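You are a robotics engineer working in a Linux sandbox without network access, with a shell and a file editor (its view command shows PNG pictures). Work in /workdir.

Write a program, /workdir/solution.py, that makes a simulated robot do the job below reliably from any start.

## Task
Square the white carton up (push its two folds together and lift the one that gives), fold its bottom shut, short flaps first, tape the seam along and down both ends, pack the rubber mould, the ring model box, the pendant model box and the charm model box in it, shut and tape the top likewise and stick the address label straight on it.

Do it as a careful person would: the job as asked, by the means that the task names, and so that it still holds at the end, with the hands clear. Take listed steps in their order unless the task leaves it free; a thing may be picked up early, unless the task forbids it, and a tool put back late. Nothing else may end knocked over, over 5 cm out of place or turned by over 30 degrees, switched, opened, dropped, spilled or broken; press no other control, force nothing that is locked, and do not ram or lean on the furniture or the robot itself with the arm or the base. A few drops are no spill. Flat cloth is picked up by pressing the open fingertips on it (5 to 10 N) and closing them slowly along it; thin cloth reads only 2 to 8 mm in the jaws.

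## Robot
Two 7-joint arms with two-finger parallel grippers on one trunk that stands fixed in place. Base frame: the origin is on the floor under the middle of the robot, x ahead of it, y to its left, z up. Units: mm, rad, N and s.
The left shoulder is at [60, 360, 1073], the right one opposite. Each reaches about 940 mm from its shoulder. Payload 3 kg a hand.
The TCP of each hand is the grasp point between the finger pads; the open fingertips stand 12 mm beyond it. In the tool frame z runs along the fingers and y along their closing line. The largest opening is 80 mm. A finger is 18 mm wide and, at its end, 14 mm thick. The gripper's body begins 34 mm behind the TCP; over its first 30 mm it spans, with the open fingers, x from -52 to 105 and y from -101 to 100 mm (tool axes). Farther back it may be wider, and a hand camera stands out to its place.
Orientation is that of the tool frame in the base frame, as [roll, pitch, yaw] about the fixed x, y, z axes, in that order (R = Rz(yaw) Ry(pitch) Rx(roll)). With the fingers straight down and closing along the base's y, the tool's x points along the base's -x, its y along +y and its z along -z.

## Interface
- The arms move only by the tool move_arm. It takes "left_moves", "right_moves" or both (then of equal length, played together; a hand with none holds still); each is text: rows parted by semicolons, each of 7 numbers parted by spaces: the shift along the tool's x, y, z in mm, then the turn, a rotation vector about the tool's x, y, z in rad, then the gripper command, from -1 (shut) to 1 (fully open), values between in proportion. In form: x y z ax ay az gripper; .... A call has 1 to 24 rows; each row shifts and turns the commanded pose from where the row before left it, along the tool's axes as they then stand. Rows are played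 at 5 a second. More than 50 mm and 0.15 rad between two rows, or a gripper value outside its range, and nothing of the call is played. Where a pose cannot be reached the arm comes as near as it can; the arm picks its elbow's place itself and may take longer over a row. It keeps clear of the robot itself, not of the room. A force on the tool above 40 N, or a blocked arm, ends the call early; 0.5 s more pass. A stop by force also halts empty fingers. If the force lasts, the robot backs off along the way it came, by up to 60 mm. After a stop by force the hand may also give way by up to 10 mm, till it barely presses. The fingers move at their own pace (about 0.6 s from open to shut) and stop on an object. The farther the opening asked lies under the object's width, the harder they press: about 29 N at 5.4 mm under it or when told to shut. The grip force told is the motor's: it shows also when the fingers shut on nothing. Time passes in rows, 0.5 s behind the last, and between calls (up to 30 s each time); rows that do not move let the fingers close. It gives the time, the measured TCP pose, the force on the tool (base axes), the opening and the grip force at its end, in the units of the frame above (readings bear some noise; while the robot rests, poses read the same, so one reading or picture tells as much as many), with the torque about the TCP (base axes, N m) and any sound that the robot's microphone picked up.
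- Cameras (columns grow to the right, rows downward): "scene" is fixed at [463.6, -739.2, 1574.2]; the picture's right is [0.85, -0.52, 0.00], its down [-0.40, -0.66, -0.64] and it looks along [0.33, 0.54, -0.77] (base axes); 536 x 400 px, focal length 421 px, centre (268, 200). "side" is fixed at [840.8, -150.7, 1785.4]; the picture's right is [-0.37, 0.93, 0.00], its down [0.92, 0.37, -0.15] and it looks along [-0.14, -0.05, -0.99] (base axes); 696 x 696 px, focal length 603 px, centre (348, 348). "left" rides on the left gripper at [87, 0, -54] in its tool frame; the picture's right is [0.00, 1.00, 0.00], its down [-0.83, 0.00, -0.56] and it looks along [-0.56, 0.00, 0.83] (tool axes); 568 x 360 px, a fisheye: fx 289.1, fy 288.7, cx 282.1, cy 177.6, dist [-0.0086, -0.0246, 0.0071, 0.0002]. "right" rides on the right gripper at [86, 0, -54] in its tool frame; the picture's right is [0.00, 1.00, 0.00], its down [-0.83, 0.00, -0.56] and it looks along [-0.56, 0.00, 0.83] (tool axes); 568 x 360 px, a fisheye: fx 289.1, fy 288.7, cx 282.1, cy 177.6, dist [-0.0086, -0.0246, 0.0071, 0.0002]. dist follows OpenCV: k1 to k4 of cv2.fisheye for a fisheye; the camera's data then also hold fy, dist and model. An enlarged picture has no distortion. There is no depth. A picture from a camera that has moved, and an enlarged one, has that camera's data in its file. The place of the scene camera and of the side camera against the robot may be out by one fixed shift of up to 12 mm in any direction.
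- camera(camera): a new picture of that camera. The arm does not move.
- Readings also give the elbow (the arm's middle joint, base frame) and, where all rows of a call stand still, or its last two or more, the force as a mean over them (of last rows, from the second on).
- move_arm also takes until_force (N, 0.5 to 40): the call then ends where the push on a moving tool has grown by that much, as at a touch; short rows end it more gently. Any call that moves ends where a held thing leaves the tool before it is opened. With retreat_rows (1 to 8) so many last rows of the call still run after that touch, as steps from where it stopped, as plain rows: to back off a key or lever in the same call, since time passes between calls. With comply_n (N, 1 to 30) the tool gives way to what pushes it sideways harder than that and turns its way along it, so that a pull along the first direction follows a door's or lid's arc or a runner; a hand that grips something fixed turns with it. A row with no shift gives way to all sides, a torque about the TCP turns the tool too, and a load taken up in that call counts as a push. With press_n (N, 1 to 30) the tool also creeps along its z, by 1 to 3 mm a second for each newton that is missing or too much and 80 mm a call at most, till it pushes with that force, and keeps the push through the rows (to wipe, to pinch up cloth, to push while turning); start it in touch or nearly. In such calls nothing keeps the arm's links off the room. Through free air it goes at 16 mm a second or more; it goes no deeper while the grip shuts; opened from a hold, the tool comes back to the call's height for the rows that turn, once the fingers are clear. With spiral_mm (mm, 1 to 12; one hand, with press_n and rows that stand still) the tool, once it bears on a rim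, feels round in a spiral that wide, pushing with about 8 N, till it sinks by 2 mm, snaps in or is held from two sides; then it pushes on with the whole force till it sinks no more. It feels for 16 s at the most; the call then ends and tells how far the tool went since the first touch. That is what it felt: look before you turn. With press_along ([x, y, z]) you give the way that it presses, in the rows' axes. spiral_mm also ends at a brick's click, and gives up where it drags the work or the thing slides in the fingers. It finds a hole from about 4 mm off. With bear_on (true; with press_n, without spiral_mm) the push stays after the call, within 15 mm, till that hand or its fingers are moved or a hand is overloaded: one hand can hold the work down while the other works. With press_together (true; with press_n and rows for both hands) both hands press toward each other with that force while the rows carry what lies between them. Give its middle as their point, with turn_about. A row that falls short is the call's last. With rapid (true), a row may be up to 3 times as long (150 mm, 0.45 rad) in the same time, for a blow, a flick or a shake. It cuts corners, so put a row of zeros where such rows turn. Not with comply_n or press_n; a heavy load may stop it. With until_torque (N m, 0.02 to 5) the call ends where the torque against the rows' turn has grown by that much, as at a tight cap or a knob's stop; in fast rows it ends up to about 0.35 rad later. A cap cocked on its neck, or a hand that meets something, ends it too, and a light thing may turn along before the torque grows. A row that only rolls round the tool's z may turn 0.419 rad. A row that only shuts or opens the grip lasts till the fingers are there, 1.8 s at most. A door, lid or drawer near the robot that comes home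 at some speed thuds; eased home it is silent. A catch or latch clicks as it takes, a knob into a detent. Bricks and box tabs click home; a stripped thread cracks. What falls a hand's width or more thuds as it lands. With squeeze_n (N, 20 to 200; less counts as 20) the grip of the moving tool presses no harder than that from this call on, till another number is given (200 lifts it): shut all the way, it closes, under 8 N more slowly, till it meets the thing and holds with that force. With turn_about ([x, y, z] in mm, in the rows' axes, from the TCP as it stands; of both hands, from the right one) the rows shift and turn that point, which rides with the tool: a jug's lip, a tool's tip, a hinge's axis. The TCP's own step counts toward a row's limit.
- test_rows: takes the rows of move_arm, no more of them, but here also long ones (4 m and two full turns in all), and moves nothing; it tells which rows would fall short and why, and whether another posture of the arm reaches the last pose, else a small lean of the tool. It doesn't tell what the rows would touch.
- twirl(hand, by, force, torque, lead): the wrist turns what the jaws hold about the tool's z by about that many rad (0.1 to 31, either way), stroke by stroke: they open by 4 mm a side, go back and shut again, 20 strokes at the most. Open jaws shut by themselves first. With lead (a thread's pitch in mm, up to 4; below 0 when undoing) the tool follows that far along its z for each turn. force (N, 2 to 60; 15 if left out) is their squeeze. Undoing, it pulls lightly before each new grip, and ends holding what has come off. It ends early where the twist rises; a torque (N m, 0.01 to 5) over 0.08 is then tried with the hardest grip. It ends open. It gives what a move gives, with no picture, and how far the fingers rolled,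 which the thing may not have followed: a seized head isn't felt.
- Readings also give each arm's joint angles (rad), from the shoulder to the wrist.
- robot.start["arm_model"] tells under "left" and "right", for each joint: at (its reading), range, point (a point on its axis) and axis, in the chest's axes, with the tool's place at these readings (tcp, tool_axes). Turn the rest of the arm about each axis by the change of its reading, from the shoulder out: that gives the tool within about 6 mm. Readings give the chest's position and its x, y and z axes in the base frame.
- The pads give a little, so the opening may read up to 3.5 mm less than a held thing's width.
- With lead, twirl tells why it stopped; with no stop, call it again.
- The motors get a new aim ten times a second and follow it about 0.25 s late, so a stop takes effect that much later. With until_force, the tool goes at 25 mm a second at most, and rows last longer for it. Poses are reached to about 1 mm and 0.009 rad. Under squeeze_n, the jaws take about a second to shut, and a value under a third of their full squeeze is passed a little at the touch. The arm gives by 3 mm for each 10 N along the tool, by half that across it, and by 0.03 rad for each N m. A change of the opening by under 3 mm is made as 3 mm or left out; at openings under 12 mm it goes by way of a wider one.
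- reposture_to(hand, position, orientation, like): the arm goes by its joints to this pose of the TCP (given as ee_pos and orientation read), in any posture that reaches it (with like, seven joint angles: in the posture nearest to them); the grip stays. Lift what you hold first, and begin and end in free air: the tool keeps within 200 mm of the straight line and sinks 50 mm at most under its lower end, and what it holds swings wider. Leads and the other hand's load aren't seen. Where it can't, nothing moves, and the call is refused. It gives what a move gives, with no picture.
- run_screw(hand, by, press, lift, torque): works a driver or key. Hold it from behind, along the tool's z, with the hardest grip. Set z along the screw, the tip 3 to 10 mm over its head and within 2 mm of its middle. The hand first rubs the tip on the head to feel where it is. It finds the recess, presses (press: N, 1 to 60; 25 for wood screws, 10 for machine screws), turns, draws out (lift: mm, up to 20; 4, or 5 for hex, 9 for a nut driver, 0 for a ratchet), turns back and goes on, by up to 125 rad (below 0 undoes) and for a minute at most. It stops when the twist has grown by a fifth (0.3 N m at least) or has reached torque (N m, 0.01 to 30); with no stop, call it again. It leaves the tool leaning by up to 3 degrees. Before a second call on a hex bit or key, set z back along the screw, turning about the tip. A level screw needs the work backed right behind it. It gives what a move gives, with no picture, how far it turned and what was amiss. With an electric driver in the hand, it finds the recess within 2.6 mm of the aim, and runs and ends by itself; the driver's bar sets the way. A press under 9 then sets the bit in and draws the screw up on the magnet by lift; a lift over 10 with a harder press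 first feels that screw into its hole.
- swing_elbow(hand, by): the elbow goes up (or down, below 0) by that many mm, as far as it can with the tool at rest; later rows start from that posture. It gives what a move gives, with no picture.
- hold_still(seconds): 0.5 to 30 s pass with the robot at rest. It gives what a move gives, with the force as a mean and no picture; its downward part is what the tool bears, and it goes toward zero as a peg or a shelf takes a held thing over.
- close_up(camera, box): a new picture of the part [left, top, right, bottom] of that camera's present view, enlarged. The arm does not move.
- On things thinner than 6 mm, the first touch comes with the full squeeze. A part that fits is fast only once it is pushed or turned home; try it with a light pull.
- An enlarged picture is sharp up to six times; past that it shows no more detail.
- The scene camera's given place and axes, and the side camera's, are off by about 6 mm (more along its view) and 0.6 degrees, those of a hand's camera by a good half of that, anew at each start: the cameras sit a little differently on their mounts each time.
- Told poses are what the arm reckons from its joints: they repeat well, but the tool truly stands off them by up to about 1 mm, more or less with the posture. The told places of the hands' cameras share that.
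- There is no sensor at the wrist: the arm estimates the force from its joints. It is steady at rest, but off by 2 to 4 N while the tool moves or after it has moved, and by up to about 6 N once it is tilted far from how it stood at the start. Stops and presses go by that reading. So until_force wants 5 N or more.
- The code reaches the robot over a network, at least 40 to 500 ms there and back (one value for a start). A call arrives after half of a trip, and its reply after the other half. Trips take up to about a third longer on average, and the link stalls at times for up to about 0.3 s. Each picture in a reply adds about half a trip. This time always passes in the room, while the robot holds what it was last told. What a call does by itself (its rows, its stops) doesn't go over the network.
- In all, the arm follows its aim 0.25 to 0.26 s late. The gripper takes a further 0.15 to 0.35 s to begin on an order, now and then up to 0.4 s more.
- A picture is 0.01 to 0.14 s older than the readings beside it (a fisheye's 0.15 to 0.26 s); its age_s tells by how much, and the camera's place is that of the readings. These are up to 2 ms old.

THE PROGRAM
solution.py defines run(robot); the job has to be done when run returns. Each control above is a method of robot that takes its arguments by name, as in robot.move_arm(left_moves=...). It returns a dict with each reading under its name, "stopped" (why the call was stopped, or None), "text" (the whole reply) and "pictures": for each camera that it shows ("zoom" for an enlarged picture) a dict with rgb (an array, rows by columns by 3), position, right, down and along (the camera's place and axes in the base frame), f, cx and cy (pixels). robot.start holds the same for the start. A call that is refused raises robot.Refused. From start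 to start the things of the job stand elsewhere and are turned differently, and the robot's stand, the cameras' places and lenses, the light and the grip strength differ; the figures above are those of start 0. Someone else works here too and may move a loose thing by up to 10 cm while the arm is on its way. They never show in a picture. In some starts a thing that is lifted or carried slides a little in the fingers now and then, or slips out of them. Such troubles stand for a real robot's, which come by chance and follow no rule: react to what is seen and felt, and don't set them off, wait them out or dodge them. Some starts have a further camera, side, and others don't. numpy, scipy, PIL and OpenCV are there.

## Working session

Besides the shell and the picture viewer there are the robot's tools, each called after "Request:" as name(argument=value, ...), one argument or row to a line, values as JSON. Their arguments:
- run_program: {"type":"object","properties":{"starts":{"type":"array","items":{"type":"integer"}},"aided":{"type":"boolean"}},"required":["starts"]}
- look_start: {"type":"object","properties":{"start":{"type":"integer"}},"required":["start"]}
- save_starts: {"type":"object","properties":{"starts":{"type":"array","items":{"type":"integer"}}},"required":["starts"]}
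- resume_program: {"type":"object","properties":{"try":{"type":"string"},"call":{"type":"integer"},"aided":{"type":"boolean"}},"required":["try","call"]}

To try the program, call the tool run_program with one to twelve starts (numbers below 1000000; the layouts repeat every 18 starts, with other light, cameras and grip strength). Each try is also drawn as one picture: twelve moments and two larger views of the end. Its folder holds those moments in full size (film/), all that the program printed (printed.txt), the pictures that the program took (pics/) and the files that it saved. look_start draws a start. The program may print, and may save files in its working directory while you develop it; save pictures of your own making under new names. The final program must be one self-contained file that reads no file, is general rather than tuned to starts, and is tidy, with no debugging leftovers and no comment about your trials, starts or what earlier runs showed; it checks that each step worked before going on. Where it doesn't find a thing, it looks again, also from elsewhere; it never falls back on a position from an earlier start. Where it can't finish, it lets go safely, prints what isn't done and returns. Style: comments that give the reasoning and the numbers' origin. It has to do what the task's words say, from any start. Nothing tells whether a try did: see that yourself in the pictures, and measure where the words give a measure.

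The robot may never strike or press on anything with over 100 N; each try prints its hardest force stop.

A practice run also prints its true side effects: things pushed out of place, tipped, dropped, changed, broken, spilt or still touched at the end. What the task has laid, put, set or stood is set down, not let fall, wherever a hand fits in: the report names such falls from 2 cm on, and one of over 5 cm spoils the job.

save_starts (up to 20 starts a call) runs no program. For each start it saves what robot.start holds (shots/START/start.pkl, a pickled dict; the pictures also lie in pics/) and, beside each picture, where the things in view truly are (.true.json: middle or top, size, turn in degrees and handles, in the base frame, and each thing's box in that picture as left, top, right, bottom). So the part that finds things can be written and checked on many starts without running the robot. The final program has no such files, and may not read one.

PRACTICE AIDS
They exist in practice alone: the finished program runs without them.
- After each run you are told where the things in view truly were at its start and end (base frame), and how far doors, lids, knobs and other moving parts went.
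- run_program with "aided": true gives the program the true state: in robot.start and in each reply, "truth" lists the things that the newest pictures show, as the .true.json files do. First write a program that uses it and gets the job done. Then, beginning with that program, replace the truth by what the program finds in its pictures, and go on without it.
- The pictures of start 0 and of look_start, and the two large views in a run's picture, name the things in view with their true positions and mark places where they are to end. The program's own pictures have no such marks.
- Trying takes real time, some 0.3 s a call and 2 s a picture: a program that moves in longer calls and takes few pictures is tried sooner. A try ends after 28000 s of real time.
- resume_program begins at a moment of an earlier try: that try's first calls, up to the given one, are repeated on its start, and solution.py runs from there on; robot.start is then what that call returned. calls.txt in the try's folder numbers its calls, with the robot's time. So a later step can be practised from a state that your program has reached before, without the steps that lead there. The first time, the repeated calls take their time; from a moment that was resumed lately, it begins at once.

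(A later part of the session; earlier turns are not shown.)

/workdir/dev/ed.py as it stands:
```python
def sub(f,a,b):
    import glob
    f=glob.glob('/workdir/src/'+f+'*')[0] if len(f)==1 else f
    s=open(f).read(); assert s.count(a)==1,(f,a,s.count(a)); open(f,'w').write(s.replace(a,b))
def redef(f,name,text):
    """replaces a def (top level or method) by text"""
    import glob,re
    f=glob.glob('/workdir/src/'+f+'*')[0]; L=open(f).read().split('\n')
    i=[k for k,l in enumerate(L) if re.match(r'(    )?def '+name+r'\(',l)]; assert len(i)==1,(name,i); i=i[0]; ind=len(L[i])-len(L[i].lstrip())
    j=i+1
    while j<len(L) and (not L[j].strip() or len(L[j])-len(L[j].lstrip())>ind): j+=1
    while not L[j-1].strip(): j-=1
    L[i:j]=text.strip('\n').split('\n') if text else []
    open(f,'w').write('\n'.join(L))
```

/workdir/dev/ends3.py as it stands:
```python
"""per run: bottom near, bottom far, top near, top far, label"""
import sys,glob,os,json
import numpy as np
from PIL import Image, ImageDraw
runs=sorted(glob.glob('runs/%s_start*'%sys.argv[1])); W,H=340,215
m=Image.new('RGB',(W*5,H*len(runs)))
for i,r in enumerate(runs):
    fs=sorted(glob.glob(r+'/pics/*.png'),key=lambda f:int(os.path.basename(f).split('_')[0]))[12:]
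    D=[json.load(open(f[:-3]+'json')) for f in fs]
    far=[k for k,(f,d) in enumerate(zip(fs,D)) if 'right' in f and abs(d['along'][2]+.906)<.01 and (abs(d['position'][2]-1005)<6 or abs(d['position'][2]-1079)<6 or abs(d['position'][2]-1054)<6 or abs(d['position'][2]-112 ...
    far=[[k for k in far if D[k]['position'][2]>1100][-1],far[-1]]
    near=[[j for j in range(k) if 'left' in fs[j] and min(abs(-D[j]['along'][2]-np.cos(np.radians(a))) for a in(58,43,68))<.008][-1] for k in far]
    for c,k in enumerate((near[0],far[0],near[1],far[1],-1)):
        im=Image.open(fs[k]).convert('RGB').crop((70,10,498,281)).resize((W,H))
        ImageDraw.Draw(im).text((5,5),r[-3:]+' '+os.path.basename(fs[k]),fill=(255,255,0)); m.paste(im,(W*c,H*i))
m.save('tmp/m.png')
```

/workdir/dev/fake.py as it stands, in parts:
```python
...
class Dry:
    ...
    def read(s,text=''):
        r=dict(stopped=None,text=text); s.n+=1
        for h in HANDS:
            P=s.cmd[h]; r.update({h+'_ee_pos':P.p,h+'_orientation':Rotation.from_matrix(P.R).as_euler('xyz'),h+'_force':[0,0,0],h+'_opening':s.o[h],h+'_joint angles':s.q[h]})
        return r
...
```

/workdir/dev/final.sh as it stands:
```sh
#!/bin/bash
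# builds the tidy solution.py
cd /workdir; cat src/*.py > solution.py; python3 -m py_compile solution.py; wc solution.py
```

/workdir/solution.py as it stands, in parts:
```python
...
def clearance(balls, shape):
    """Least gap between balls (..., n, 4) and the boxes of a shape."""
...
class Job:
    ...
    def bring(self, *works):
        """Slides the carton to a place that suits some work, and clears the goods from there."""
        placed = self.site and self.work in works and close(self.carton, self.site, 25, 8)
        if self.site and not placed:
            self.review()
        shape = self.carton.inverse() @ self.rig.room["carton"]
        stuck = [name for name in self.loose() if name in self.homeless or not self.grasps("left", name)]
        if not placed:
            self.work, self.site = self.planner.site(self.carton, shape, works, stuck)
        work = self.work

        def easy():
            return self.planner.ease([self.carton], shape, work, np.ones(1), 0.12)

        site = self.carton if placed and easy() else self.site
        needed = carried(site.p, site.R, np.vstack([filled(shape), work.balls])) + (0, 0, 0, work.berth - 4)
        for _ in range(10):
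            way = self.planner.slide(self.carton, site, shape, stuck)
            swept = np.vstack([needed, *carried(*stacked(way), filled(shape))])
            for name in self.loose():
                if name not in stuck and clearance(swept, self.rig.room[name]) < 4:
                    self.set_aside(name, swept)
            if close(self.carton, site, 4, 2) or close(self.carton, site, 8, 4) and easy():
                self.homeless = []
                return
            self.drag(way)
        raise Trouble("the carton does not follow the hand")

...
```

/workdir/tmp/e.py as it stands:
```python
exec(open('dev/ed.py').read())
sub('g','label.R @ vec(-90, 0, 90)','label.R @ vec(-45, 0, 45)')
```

```bash
cd /workdir && python3 - <<'E'
exec(open('dev/ed.py').read())
sub('g','if name not in stuck and clearance(swept, self.rig.room[name]) < 4:','if name in self.rig.room and name not in stuck and clearance(swept, self.rig.room[name]) < 4:')
E
dev/final.sh; awk 'length > 120' solution.py; grep -n "print(\|open(\|pickle\|truth\|debug" solution.py; rm -rf bak/src_c21; cp -r src bak/src_c21; cp solution.py bak/solution_c21.py; md5sum solution.py
```

```text
  2384  15555 119318 solution.py
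2368:                print("Trouble:", trouble)
2376:                print("Trouble:", trouble)
2384:    print("Not done: " + "; ".join(name for name, _ in job.steps) if job.steps else "Done.")
91106d688866642d1f850202b543e4a0  solution.py
```

Request:
run_program(
  starts=[161,162,163,164,165,166,167,168],
  aided=false,
)

```text
start 161: the program ran to its end; ended at 1772 s after 929 calls; force stops 0; side effects: none; picture: runs/126_start161/film.png
truly, at the start (base frame, mm): white carton middle [654.0, -116.0, 742.0], turned -85.0 degrees; rubber mould middle [621.0, 177.0, 750.0], turned -73.0 degrees; white carton inside top [612.0, -120.0, 818.0], turned -85.0 degrees; ring model box middle [472.0, 141.0, 758.0], turned -6.0 degrees; pendant model box middle [503.0, 363.0, 755.0], turned 83.0 degrees; charm model box middle [641.0, 387.0, 755.0], turned 125.0 degrees; address label middle [775.0, 150.0, 815.0], turned -86.0 degrees; white carton left bottom flap middle [569.0, -94.0, 748.0], turned to 0.0 degrees (shut 90.0, open 0.0); white carton front bottom flap middle [568.0, -124.0, 742.0], turned to 0.0 degrees (shut 90.0, open 0.0); white carton back bottom flap middle [582.0, -273.0, 751.0], turned to 0.0 degrees (shut 90.0, open 0.0); white carton left wall middle [651.0, -86.0, 748.0], turned to 2.0 degrees (shut 90.0, open 0.0); white carton back wall middle [668.0, -265.0, 751.0], turned to 178.0 degrees (shut 90.0, open 0.0); white carton right bottom flap middle [589.0, -303.0, 744.0], turned to -0.0 degrees (shut 90.0, open 0.0); white carton right wall middle [671.0, -295.0, 744.0], turned to 2.0 degrees (shut 90.0, open 0.0); label feeder middle [801.0, 152.0, 777.0], turned -86.0 degrees; white carton left top flap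 middle [733.0, -78.0, 748.0], turned to 0.0 degrees (shut 90.0, open 0.0)
truly, at the end (base frame, mm): white carton middle [632.0, -217.0, 790.0], turned 120.0 degrees; white carton inside top [698.0, -178.0, 748.0], turned 120.0 degrees; ring model box middle [661.0, -198.0, 762.0], turned 120.0 degrees; pendant model box middle [735.0, -156.0, 779.0], turned 120.0 degrees; address label middle [727.0, -159.0, 840.0], turned -150.0 degrees
truly, parts that move: white carton left bottom flap turns from 90 (shut) to 0 (open) degrees: 0 at the start, 0 to 109.2 on the way, 89.7 at the end; white carton front bottom flap turns from 90 (shut) to 0 (open) degrees: 0 at the start, -1.5 to 90.3 on the way, 89.9 at the end; white carton back bottom flap turns from 90 (shut) to 0 (open) degrees: 0 at the start, -1.5 to 90.3 on the way, 89.9 at the end; white carton left wall turns from 90 (shut) to 0 (open) degrees: 2 at the start, 2 to 99.7 on the way, 88.9 at the end; white carton back wall turns from 90 (shut) to 0 (open) degrees: 178 at the start, 80.3 to 178 on the way, 91.1 at the end; white carton right bottom flap turns from 90 (shut) to 0 (open) degrees: -0 at the start, -0 to 106.9 on the way, 89.7 at the end; white carton right wall turns from 90 (shut) to 0 (open) degrees: 2 at the start, 2 to 99.7 on the way, 88.9 at the end; white carton left top flap turns from 90 (shut) to 0 (open) degrees: 0 at the start, -1 to 107.1 on the way, 89.9 at the end
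Trouble: stopped (left hand): the held thing left the tool; the commanded pose is now the measured one
Done.

start 162: the program ran to its end; ended at 1919 s after 1028 calls; force stops 0; side effects: none; picture: runs/126_start162/film.png
truly, at the start (base frame, mm): white carton middle [691.0, -287.0, 742.0], turned -70.0 degrees; rubber mould middle [670.0, 6.0, 750.0], turned 47.0 degrees; white carton inside top [652.0, -302.0, 818.0], turned -70.0 degrees; ring model box middle [591.0, -114.0, 758.0], turned 56.0 degrees; pendant model box middle [572.0, 30.0, 755.0], turned -119.0 degrees; charm model box middle [727.0, 161.0, 755.0], turned -25.0 degrees; address label middle [805.0, -32.0, 815.0], turned -98.0 degrees; white carton left bottom flap middle [603.0, -288.0, 748.0], turned to 0.0 degrees (shut 90.0, open 0.0); white carton front bottom flap middle [610.0, -317.0, 742.0], turned to 0.0 degrees (shut 90.0, open 0.0); white carton left wall middle [681.0, -259.0, 748.0], turned to 2.0 degrees (shut 90.0, open 0.0); white carton back bottom flap middle [662.0, -458.0, 751.0], turned to 0.0 degrees (shut 90.0, open 0.0); label feeder middle [831.0, -36.0, 777.0], turned -98.0 degrees; white carton back wall middle [743.0, -428.0, 751.0], turned to 178.0 degrees (shut 90.0, open 0.0); white carton left top flap middle [758.0, -231.0, 748.0], turned to 0.0 degrees (shut 90.0, open 0.0); white carton front top flap middle [772.0, -257.0, 742.0], turned to 0.0 degrees (shut 90.0, open 0.0); white carton back top flap middle [824.0, -398.0, 751.0], turned to 0.0 degrees (shut 90.0, open 0.0)
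truly, at the end (base frame, mm): white carton middle [597.0, -277.0, 790.0], turned 168.0 degrees; rubber mould middle [619.0, -162.0, 754.0], turned 169.0 degrees; white carton inside top [613.0, -202.0, 748.0], turned 168.0 degrees; ring model box middle [600.0, -245.0, 762.0], turned -102.0 degrees; pendant model box middle [618.0, -168.0, 779.0], turned 78.0 degrees; charm model box middle [601.0, -248.0, 795.0], turned 168.0 degrees; address label middle [623.0, -170.0, 840.0], turned -102.0 degrees
truly, parts that move: white carton left bottom flap turns from 90 (shut) to 0 (open) degrees: 0 at the start, 0 to 108.8 on the way, 89.7 at the end; white carton front bottom flap turns from 90 (shut) to 0 (open) degrees: 0 at the start, -1.5 to 90.3 on the way, 90 at the end; white carton left wall turns from 90 (shut) to 0 (open) degrees: 2 at the start, 2 to 99.9 on the way, 88.9 at the end; white carton back bottom flap turns from 90 (shut) to 0 (open) degrees: 0 at the start, -1.5 to 90.3 on the way, 90 at the end; white carton back wall turns from 90 (shut) to 0 (open) degrees: 178 at the start, 80.1 to 178 on the way, 91.1 at the end; white carton left top flap turns from 90 (shut) to 0 (open) degrees: 0 at the start, 0 to 106.4 on the way, 89.9 at the end; white carton front top flap turns from 90 (shut) to 0 (open) degrees: 0 at the start, -1.5 to 90.3 on the way, 90.2 at the end; white carton back top flap turns from 90 (shut) to 0 (open) degrees: 0 at the start, -0.8 to 90.3 on the way, 90.2 at the end
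Trouble: the bench has no room for the pendant model box
Trouble: stopped in row 10 (left hand): the held thing left the tool; the commanded pose is now the measured one
Done.

start 163: the program ran to its end; ended at 1688 s after 894 calls; force stops 0; side effects: none; picture: runs/126_start163/film.png
truly, at the start (base frame, mm): white carton middle [669.0, -246.0, 742.0], turned -101.0 degrees; rubber mould middle [746.0, 132.0, 750.0], turned 62.0 degrees; white carton inside top [628.0, -238.0, 818.0], turned -101.0 degrees; ring model box middle [506.0, -6.0, 758.0], turned -138.0 degrees; pendant model box middle [529.0, 130.0, 755.0], turned 177.0 degrees; charm model box middle [598.0, -23.0, 755.0], turned 115.0 degrees; address label middle [750.0, 8.0, 815.0], turned -99.0 degrees; white carton back bottom flap middle [556.0, -376.0, 751.0], turned to 0.0 degrees (shut 90.0, open 0.0); label feeder middle [776.0, 4.0, 777.0], turned -99.0 degrees; white carton back wall middle [641.0, -393.0, 751.0], turned to 178.0 degrees (shut 90.0, open 0.0); white carton front bottom flap middle [585.0, -229.0, 742.0], turned to 0.0 degrees (shut 90.0, open 0.0); white carton left bottom flap middle [594.0, -200.0, 748.0], turned to 0.0 degrees (shut 90.0, open 0.0); white carton back top flap middle [725.0, -409.0, 751.0], turned to 0.0 degrees (shut 90.0, open 0.0); white carton left wall middle [675.0, -216.0, 748.0], turned to 2.0 degrees (shut 90.0, open 0.0); white carton front top flap middle [754.0, -262.0, 742.0], turned to 0.0 degrees (shut 90.0, open 0.0); white carton left top flap middle [756.0, -232.0, 748.0], turned to 0.0 degrees (shut 90.0, open 0.0)
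truly, at the end (base frame, mm): white carton middle [634.0, -259.0, 790.0], turned 121.0 degrees; rubber mould middle [733.0, -198.0, 754.0], turned 121.0 degrees; white carton inside top [699.0, -219.0, 748.0], turned 121.0 degrees; ring model box middle [661.0, -239.0, 762.0], turned 31.0 degrees; pendant model box middle [729.0, -200.0, 779.0], turned -149.0 degrees; charm model box middle [667.0, -237.0, 795.0], turned 31.0 degrees; address label middle [727.0, -200.0, 840.0], turned -149.0 degrees
truly, parts that move: white carton back bottom flap turns from 90 (shut) to 0 (open) degrees: 0 at the start, -1.5 to 90.3 on the way, 89.9 at the end; white carton back wall turns from 90 (shut) to 0 (open) degrees: 178 at the start, 79.5 to 178 on the way, 91 at the end; white carton front bottom flap turns from 90 (shut) to 0 (open) degrees: 0 at the start, -1.7 to 90.3 on the way, 89.9 at the end; white carton left bottom flap turns from 90 (shut) to 0 (open) degrees: 0 at the start, 0 to 108.8 on the way, 89.7 at the end; white carton back top flap turns from 90 (shut) to 0 (open) degrees: 0 at the start, -1.5 to 90.3 on the way, 90.2 at the end; white carton left wall turns from 90 (shut) to 0 (open) degrees: 2 at the start, 2 to 100.5 on the way, 89 at the end; white carton front top flap turns from 90 (shut) to 0 (open) degrees: 0 at the start, -1.3 to 90.3 on the way, 90.2 at the end; white carton left top flap turns from 90 (shut) to 0 (open) degrees: 0 at the start, 0 to 106.8 on the way, 89.9 at the end
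Trouble: the carton is not as expected
Done.

start 164: the program ran to its end; ended at 1431 s after 859 calls; force stops 0; side effects: none; picture: runs/126_start164/film.png
truly, at the start (base frame, mm): white carton middle [540.0, -135.0, 742.0], turned -65.0 degrees; rubber mould middle [586.0, 121.0, 750.0], turned -176.0 degrees; white carton inside top [502.0, -153.0, 818.0], turned -65.0 degrees; ring model box middle [472.0, 45.0, 758.0], turned -29.0 degrees; pendant model box middle [540.0, 205.0, 755.0], turned 1.0 degrees; charm model box middle [476.0, 132.0, 755.0], turned 164.0 degrees; address label middle [700.0, 172.0, 815.0], turned -83.0 degrees; white carton back top flap middle [682.0, -234.0, 751.0], turned to 0.0 degrees (shut 90.0, open 0.0); white carton back wall middle [604.0, -271.0, 751.0], turned to 178.0 degrees (shut 90.0, open 0.0); white carton front top flap middle [618.0, -98.0, 742.0], turned to 0.0 degrees (shut 90.0, open 0.0); white carton back bottom flap middle [525.0, -307.0, 751.0], turned to 0.0 degrees (shut 90.0, open 0.0); white carton left top flap middle [602.0, -73.0, 748.0], turned to 0.0 degrees (shut 90.0, open 0.0); white carton left wall middle [527.0, -108.0, 748.0], turned to 2.0 degrees (shut 90.0, open 0.0); white carton front bottom flap middle [462.0, -172.0, 742.0], turned to 0.0 degrees (shut 90.0, open 0.0); white carton left bottom flap middle [453.0, -143.0, 748.0], turned to 0.0 degrees (shut 90.0, open 0.0); carton leaflet middle [910.0, -151.0, 873.0], turned -96.0 degrees
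truly, at the end (base frame, mm): white carton middle [604.0, -277.0, 790.0], turned -179.0 degrees; rubber mould middle [601.0, -152.0, 756.0], turned -88.0 degrees; white carton inside top [602.0, -200.0, 748.0], turned -179.0 degrees; pendant model box middle [600.0, -164.0, 781.0], turned 91.0 degrees; charm model box middle [601.0, -239.0, 795.0], turned -88.0 degrees; address label middle [609.0, -167.0, 840.0], turned -89.0 degrees
truly, parts that move: white carton back top flap turns from 90 (shut) to 0 (open) degrees: 0 at the start, -1.3 to 90.3 on the way, 90.2 at the end; white carton back wall turns from 90 (shut) to 0 (open) degrees: 178 at the start, 80.4 to 178 on the way, 91 at the end; white carton front top flap turns from 90 (shut) to 0 (open) degrees: 0 at the start, -1.5 to 90.3 on the way, 90.2 at the end; white carton back bottom flap turns from 90 (shut) to 0 (open) degrees: 0 at the start, -1.5 to 90.3 on the way, 90 at the end; white carton left top flap turns from 90 (shut) to 0 (open) degrees: 0 at the start, -1.2 to 106.8 on the way, 89.9 at the end; white carton left wall turns from 90 (shut) to 0 (open) degrees: 2 at the start, 2 to 99.6 on the way, 89 at the end; white carton front bottom flap turns from 90 (shut) to 0 (open) degrees: 0 at the start, -2 to 90.3 on the way, 90 at the end; white carton left bottom flap turns from 90 (shut) to 0 (open) degrees: 0 at the start, 0 to 105.7 on the way, 89.7 at the end
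Done.

start 165: the program ran to its end; ended at 1799 s after 968 calls; force stops 0; side effects: none; picture: runs/126_start165/film.png
truly, at the start (base frame, mm): white carton middle [519.0, -210.0, 742.0], turned -31.0 degrees; rubber mould middle [535.0, 27.0, 750.0], turned -10.0 degrees; white carton inside top [497.0, -246.0, 818.0], turned -31.0 degrees; ring model box middle [385.0, -1.0, 758.0], turned -112.0 degrees; pendant model box middle [434.0, 122.0, 755.0], turned 21.0 degrees; charm model box middle [566.0, 181.0, 755.0], turned 125.0 degrees; address label middle [640.0, -5.0, 815.0], turned -103.0 degrees; white carton left bottom flap middle [450.0, -264.0, 748.0], turned to 0.0 degrees (shut 90.0, open 0.0); white carton front bottom flap middle [474.0, -283.0, 742.0], turned to 0.0 degrees (shut 90.0, open 0.0); white carton left wall middle [493.0, -194.0, 748.0], turned to 2.0 degrees (shut 90.0, open 0.0); white carton back bottom flap middle [602.0, -361.0, 751.0], turned to 0.0 degrees (shut 90.0, open 0.0); label feeder middle [665.0, -11.0, 777.0], turned -103.0 degrees; white carton left top flap middle [536.0, -124.0, 748.0], turned to 0.0 degrees (shut 90.0, open 0.0); white carton back wall middle [647.0, -288.0, 751.0], turned to 178.0 degrees (shut 90.0, open 0.0); white carton front top flap middle [564.0, -136.0, 742.0], turned to 0.0 degrees (shut 90.0, open 0.0); white carton right bottom flap middle [630.0, -374.0, 744.0], turned to -0.0 degrees (shut 90.0, open 0.0)
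truly, at the end (base frame, mm): white carton middle [599.0, -316.0, 790.0], turned -180.0 degrees; rubber mould middle [597.0, -201.0, 754.0], turned 179.0 degrees; white carton inside top [599.0, -239.0, 748.0], turned -180.0 degrees; ring model box middle [595.0, -286.0, 762.0], turned 91.0 degrees; pendant model box middle [597.0, -205.0, 779.0], turned 89.0 degrees; charm model box middle [596.0, -279.0, 795.0], turned -89.0 degrees; address label middle [603.0, -206.0, 840.0], turned -89.0 degrees
truly, parts that move: white carton left bottom flap turns from 90 (shut) to 0 (open) degrees: 0 at the start, 0 to 108.7 on the way, 89.7 at the end; white carton front bottom flap turns from 90 (shut) to 0 (open) degrees: 0 at the start, -1.6 to 90.3 on the way, 90 at the end; white carton left wall turns from 90 (shut) to 0 (open) degrees: 2 at the start, 2 to 98.7 on the way, 88.9 at the end; white carton back bottom flap turns from 90 (shut) to 0 (open) degrees: 0 at the start, -1.5 to 90.3 on the way, 90 at the end; white carton left top flap turns from 90 (shut) to 0 (open) degrees: 0 at the start, 0 to 108.4 on the way, 89.9 at the end; white carton back wall turns from 90 (shut) to 0 (open) degrees: 178 at the start, 81.3 to 178 on the way, 91.1 at the end; white carton front top flap turns from 90 (shut) to 0 (open) degrees: 0 at the start, -2.4 to 90.3 on the way, 90.2 at the end; white carton right bottom flap turns from 90 (shut) to 0 (open) degrees: -0 at the start, -0 to 106.2 on the way, 89.7 at the end
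Done.

start 166: the program ran to its end; ended at 1733 s after 943 calls; force stops 0; side effects: none; picture: runs/126_start166/film.png
truly, at the start (base frame, mm): white carton middle [550.0, -173.0, 742.0], turned -27.0 degrees; rubber mould middle [526.0, 73.0, 750.0], turned 163.0 degrees; white carton inside top [531.0, -211.0, 818.0], turned -27.0 degrees; ring model box middle [442.0, 94.0, 758.0], turned -19.0 degrees; pendant model box middle [493.0, 306.0, 755.0], turned -137.0 degrees; charm model box middle [530.0, 208.0, 755.0], turned -31.0 degrees; address label middle [657.0, 210.0, 815.0], turned -115.0 degrees; white carton back bottom flap middle [645.0, -318.0, 751.0], turned to 0.0 degrees (shut 90.0, open 0.0); white carton back wall middle [684.0, -240.0, 751.0], turned to 178.0 degrees (shut 90.0, open 0.0); white carton front bottom flap middle [511.0, -250.0, 742.0], turned to 0.0 degrees (shut 90.0, open 0.0); label feeder middle [681.0, 199.0, 777.0], turned -115.0 degrees; white carton left bottom flap middle [486.0, -233.0, 748.0], turned to 0.0 degrees (shut 90.0, open 0.0); white carton left wall middle [523.0, -160.0, 748.0], turned to 2.0 degrees (shut 90.0, open 0.0); white carton back top flap middle [723.0, -163.0, 751.0], turned to 0.0 degrees (shut 90.0, open 0.0); white carton right top flap middle [748.0, -180.0, 744.0], turned to -0.0 degrees (shut 90.0, open 0.0); red tape gun middle [613.0, -553.0, 769.0], turned -5.0 degrees
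truly, at the end (base frame, mm): white carton middle [589.0, -235.0, 790.0], turned 168.0 degrees; rubber mould middle [612.0, -123.0, 754.0], turned 167.0 degrees; white carton inside top [604.0, -160.0, 748.0], turned 168.0 degrees; ring model box middle [594.0, -201.0, 762.0], turned -13.0 degrees; pendant model box middle [608.0, -127.0, 779.0], turned -102.0 degrees; charm model box middle [593.0, -203.0, 795.0], turned 168.0 degrees; address label middle [610.0, -123.0, 840.0], turned -102.0 degrees
truly, parts that move: white carton back bottom flap turns from 90 (shut) to 0 (open) degrees: 0 at the start, -17.1 to 90.3 on the way, 90 at the end; white carton back wall turns from 90 (shut) to 0 (open) degrees: 178 at the start, 79.5 to 178 on the way, 90.8 at the end; white carton front bottom flap turns from 90 (shut) to 0 (open) degrees: 0 at the start, -15.2 to 90.3 on the way, 90 at the end; white carton left bottom flap turns from 90 (shut) to 0 (open) degrees: 0 at the start, 0 to 107.8 on the way, 89.7 at the end; white carton left wall turns from 90 (shut) to 0 (open) degrees: 2 at the start, 2 to 100.5 on the way, 89.2 at the end; white carton back top flap turns from 90 (shut) to 0 (open) degrees: 0 at the start, -1.3 to 90.3 on the way, 90.2 at the end; white carton right top flap turns from 90 (shut) to 0 (open) degrees: -0 at the start, -1.4 to 107 on the way, 89.9 at the end; white carton left top flap turns from 90 (shut) to 0 (open) degrees: 0 at the start, 0 to 106.6 on the way, 89.9 at the end
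Done.

start 167: the program ran to its end; ended at 1775 s after 1011 calls; force stops 0; side effects: none; picture: runs/126_start167/film.png
truly, at the start (base frame, mm): white carton middle [637.0, -157.0, 742.0], turned -125.0 degrees; rubber mould middle [487.0, -33.0, 750.0], turned -2.0 degrees; white carton inside top [603.0, -133.0, 818.0], turned -125.0 degrees; ring model box middle [596.0, 44.0, 758.0], turned -110.0 degrees; pendant model box middle [641.0, 177.0, 755.0], turned 110.0 degrees; charm model box middle [561.0, 283.0, 755.0], turned 29.0 degrees; address label middle [780.0, 71.0, 815.0], turned -82.0 degrees; white carton back bottom flap middle [481.0, -231.0, 751.0], turned to 0.0 degrees (shut 90.0, open 0.0); white carton right bottom flap middle [467.0, -258.0, 744.0], turned to -0.0 degrees (shut 90.0, open 0.0); white carton back wall middle [552.0, -280.0, 751.0], turned to 178.0 degrees (shut 90.0, open 0.0); white carton right wall middle [534.0, -305.0, 744.0], turned to 2.0 degrees (shut 90.0, open 0.0); white carton back top flap middle [623.0, -329.0, 751.0], turned to 0.0 degrees (shut 90.0, open 0.0); white carton right top flap middle [602.0, -352.0, 744.0], turned to -0.0 degrees (shut 90.0, open 0.0); white carton front bottom flap middle [566.0, -107.0, 742.0], turned to 0.0 degrees (shut 90.0, open 0.0); white carton left bottom flap middle [587.0, -85.0, 748.0], turned to 0.0 degrees (shut 90.0, open 0.0); white carton left wall middle [654.0, -132.0, 748.0], turned to 2.0 degrees (shut 90.0, open 0.0)
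truly, at the end (base frame, mm): white carton middle [580.0, -217.0, 790.0], turned 168.0 degrees; rubber mould middle [602.0, -102.0, 754.0], turned 168.0 degrees; white carton inside top [596.0, -142.0, 748.0], turned 168.0 degrees; ring model box middle [587.0, -184.0, 762.0], turned -102.0 degrees; pendant model box middle [604.0, -108.0, 779.0], turned -101.0 degrees; charm model box middle [585.0, -180.0, 795.0], turned 78.0 degrees; address label middle [617.0, -114.0, 840.0], turned -102.0 degrees
truly, parts that move: white carton back bottom flap turns from 90 (shut) to 0 (open) degrees: 0 at the start, -16.8 to 90.3 on the way, 90 at the end; white carton right bottom flap turns from 90 (shut) to 0 (open) degrees: -0 at the start, -0 to 108.6 on the way, 89.7 at the end; white carton back wall turns from 90 (shut) to 0 (open) degrees: 178 at the start, 80.5 to 178 on the way, 91.1 at the end; white carton right wall turns from 90 (shut) to 0 (open) degrees: 2 at the start, 2 to 99.5 on the way, 88.9 at the end; white carton back top flap turns from 90 (shut) to 0 (open) degrees: 0 at the start, -1.8 to 90.3 on the way, 90.2 at the end; white carton right top flap turns from 90 (shut) to 0 (open) degrees: -0 at the start, -0.7 to 107.1 on the way, 89.9 at the end; white carton front bottom flap turns from 90 (shut) to 0 (open) degrees: 0 at the start, -15.5 to 90.3 on the way, 90 at the end; white carton left bottom flap turns from 90 (shut) to 0 (open) degrees: 0 at the start, 0 to 106 on the way, 89.7 at the end
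Trouble: the carton is not as expected
Done.

start 168: the program ran to its end; ended at 1594 s after 905 calls; force stops 0; side effects: none; picture: runs/126_start168/film.png
truly, at the start (base frame, mm): white carton middle [596.0, -206.0, 742.0], turned -80.0 degrees; rubber mould middle [567.0, 229.0, 750.0], turned -8.0 degrees; white carton inside top [554.0, -213.0, 818.0], turned -80.0 degrees; ring model box middle [508.0, 1.0, 758.0], turned -163.0 degrees; pendant model box middle [663.0, 181.0, 755.0], turned -7.0 degrees; charm model box middle [595.0, 5.0, 755.0], turned -22.0 degrees; address label middle [731.0, 45.0, 815.0], turned -99.0 degrees; white carton back wall middle [620.0, -353.0, 751.0], turned to 178.0 degrees (shut 90.0, open 0.0); white carton left wall middle [591.0, -176.0, 748.0], turned to 2.0 degrees (shut 90.0, open 0.0); white carton back top flap middle [706.0, -339.0, 751.0], turned to 0.0 degrees (shut 90.0, open 0.0); white carton front top flap middle [681.0, -191.0, 742.0], turned to 0.0 degrees (shut 90.0, open 0.0); white carton back bottom flap middle [535.0, -368.0, 751.0], turned to 0.0 degrees (shut 90.0, open 0.0); white carton front bottom flap middle [510.0, -220.0, 742.0], turned to 0.0 degrees (shut 90.0, open 0.0); white carton left top flap middle [672.0, -162.0, 748.0], turned to 0.0 degrees (shut 90.0, open 0.0); white carton left bottom flap middle [509.0, -190.0, 748.0], turned to 0.0 degrees (shut 90.0, open 0.0); white carton right wall middle [625.0, -383.0, 744.0], turned to 2.0 degrees (shut 90.0, open 0.0)
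truly, at the end (base frame, mm): white carton middle [633.0, -217.0, 790.0], turned 122.0 degrees; white carton inside top [698.0, -176.0, 748.0], turned 122.0 degrees; ring model box middle [661.0, -199.0, 762.0], turned -147.0 degrees; pendant model box middle [728.0, -155.0, 779.0], turned 32.0 degrees; charm model box middle [658.0, -202.0, 795.0], turned 122.0 degrees; address label middle [726.0, -157.0, 840.0], turned -148.0 degrees
truly, parts that move: white carton back wall turns from 90 (shut) to 0 (open) degrees: 178 at the start, 80.1 to 178 on the way, 91 at the end; white carton left wall turns from 90 (shut) to 0 (open) degrees: 2 at the start, 2 to 99.9 on the way, 89 at the end; white carton back top flap turns from 90 (shut) to 0 (open) degrees: 0 at the start, -1.5 to 90.3 on the way, 90.2 at the end; white carton front top flap turns from 90 (shut) to 0 (open) degrees: 0 at the start, -1.5 to 90.3 on the way, 90.2 at the end; white carton back bottom flap turns from 90 (shut) to 0 (open) degrees: 0 at the start, -1.5 to 90.3 on the way, 89.9 at the end; white carton front bottom flap turns from 90 (shut) to 0 (open) degrees: 0 at the start, -1.7 to 90.3 on the way, 89.9 at the end; white carton left top flap turns from 90 (shut) to 0 (open) degrees: 0 at the start, -0.4 to 107.1 on the way, 89.9 at the end; white carton left bottom flap turns from 90 (shut) to 0 (open) degrees: 0 at the start, 0 to 108.8 on the way, 89.7 at the end
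Done.
```

```bash
cd /workdir && python3 dev/ends3.py 126
```

```text
(no output)
```

View /workdir/tmp/m.png

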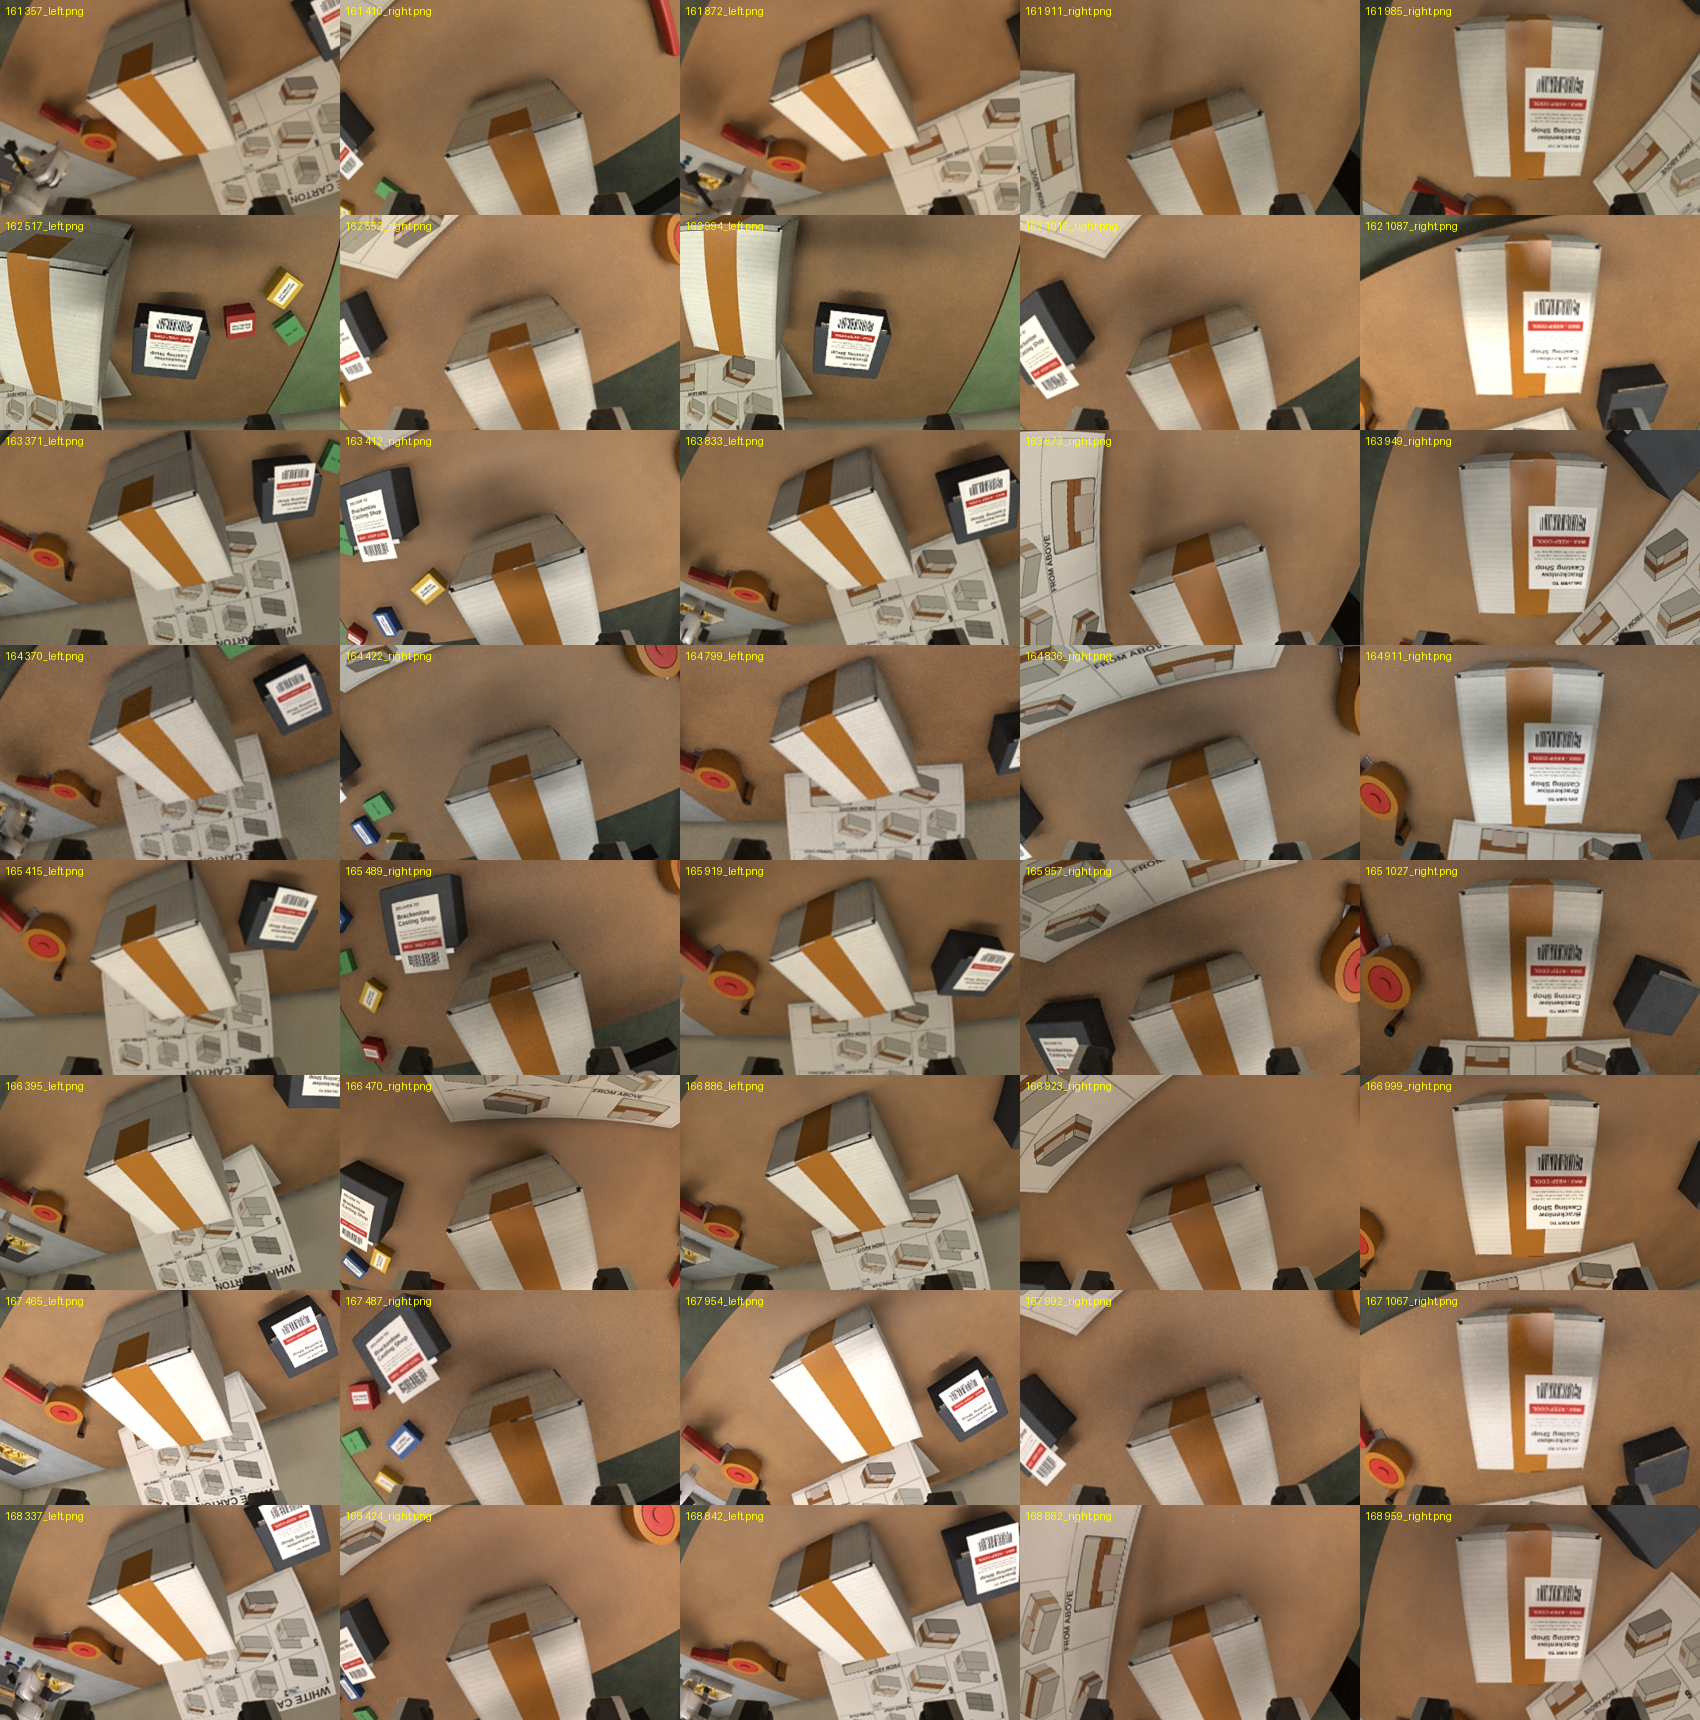

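```bash
cd /workdir && cat dev/pm.py | head -30; ls runs/126_start162/pics | grep -v json | awk -F_ '$1>=505 && $1<=530 || $1>=980 && $1<=1000' | tr '\n' ' '; echo; for s in 161 164 168; do ls runs/126_start$s/pics | grep -v json | grep right | awk -F_ '$1>=560 && $1<=760' | tr '\n' ' '; echo; done; ls runs/126_start161; grep -n -i "left the tool" runs/126_start16[12]/calls.txt | cut -c1-200
```

```text
import sys,glob
from PIL import Image, ImageDraw
run=sys.argv[1]; ns=[int(a) for a in sys.argv[2:]]
W,H=568,360
m=Image.new('RGB',(W*3,H*((len(ns)+2)//3)))
for i,n in enumerate(ns):
    f=glob.glob('runs/%s/pics/%03d_*.png'%(run,n))[0]
    im=Image.open(f).convert('RGB')
    ImageDraw.Draw(im).text((5,5),f.split('/')[-1],fill=(255,255,0))
    m.paste(im,(W*(i%3),H*(i//3)))
m.save('tmp/m.png')
507_right.png 511_right.png 517_left.png 520_left.png 523_left.png 526_left.png 529_left.png 984_right.png 988_right.png 994_left.png 
584_right.png 587_right.png 600_right.png 626_right.png 636_right.png 652_right.png 683_right.png 691_right.png 709_right.png 712_right.png 715_right.png 730_right.png 739_right.png 750_right.png 
565_right.png 573_right.png 583_right.png 600_right.png 607_right.png 619_right.png 641_right.png 644_right.png 647_right.png 660_right.png 668_right.png 679_right.png 691_right.png 704_right.png 720_right.png 731_right.png 739_right.png 
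567_right.png 584_right.png 592_right.png 601_right.png 616_right.png 646_right.png 657_right.png 679_right.png 682_right.png 685_right.png 699_right.png 707_right.png 719_right.png 731_right.png 743_right.png 760_right.png 
calls.txt
film
film.png
pics
printed.txt
solution.py
```

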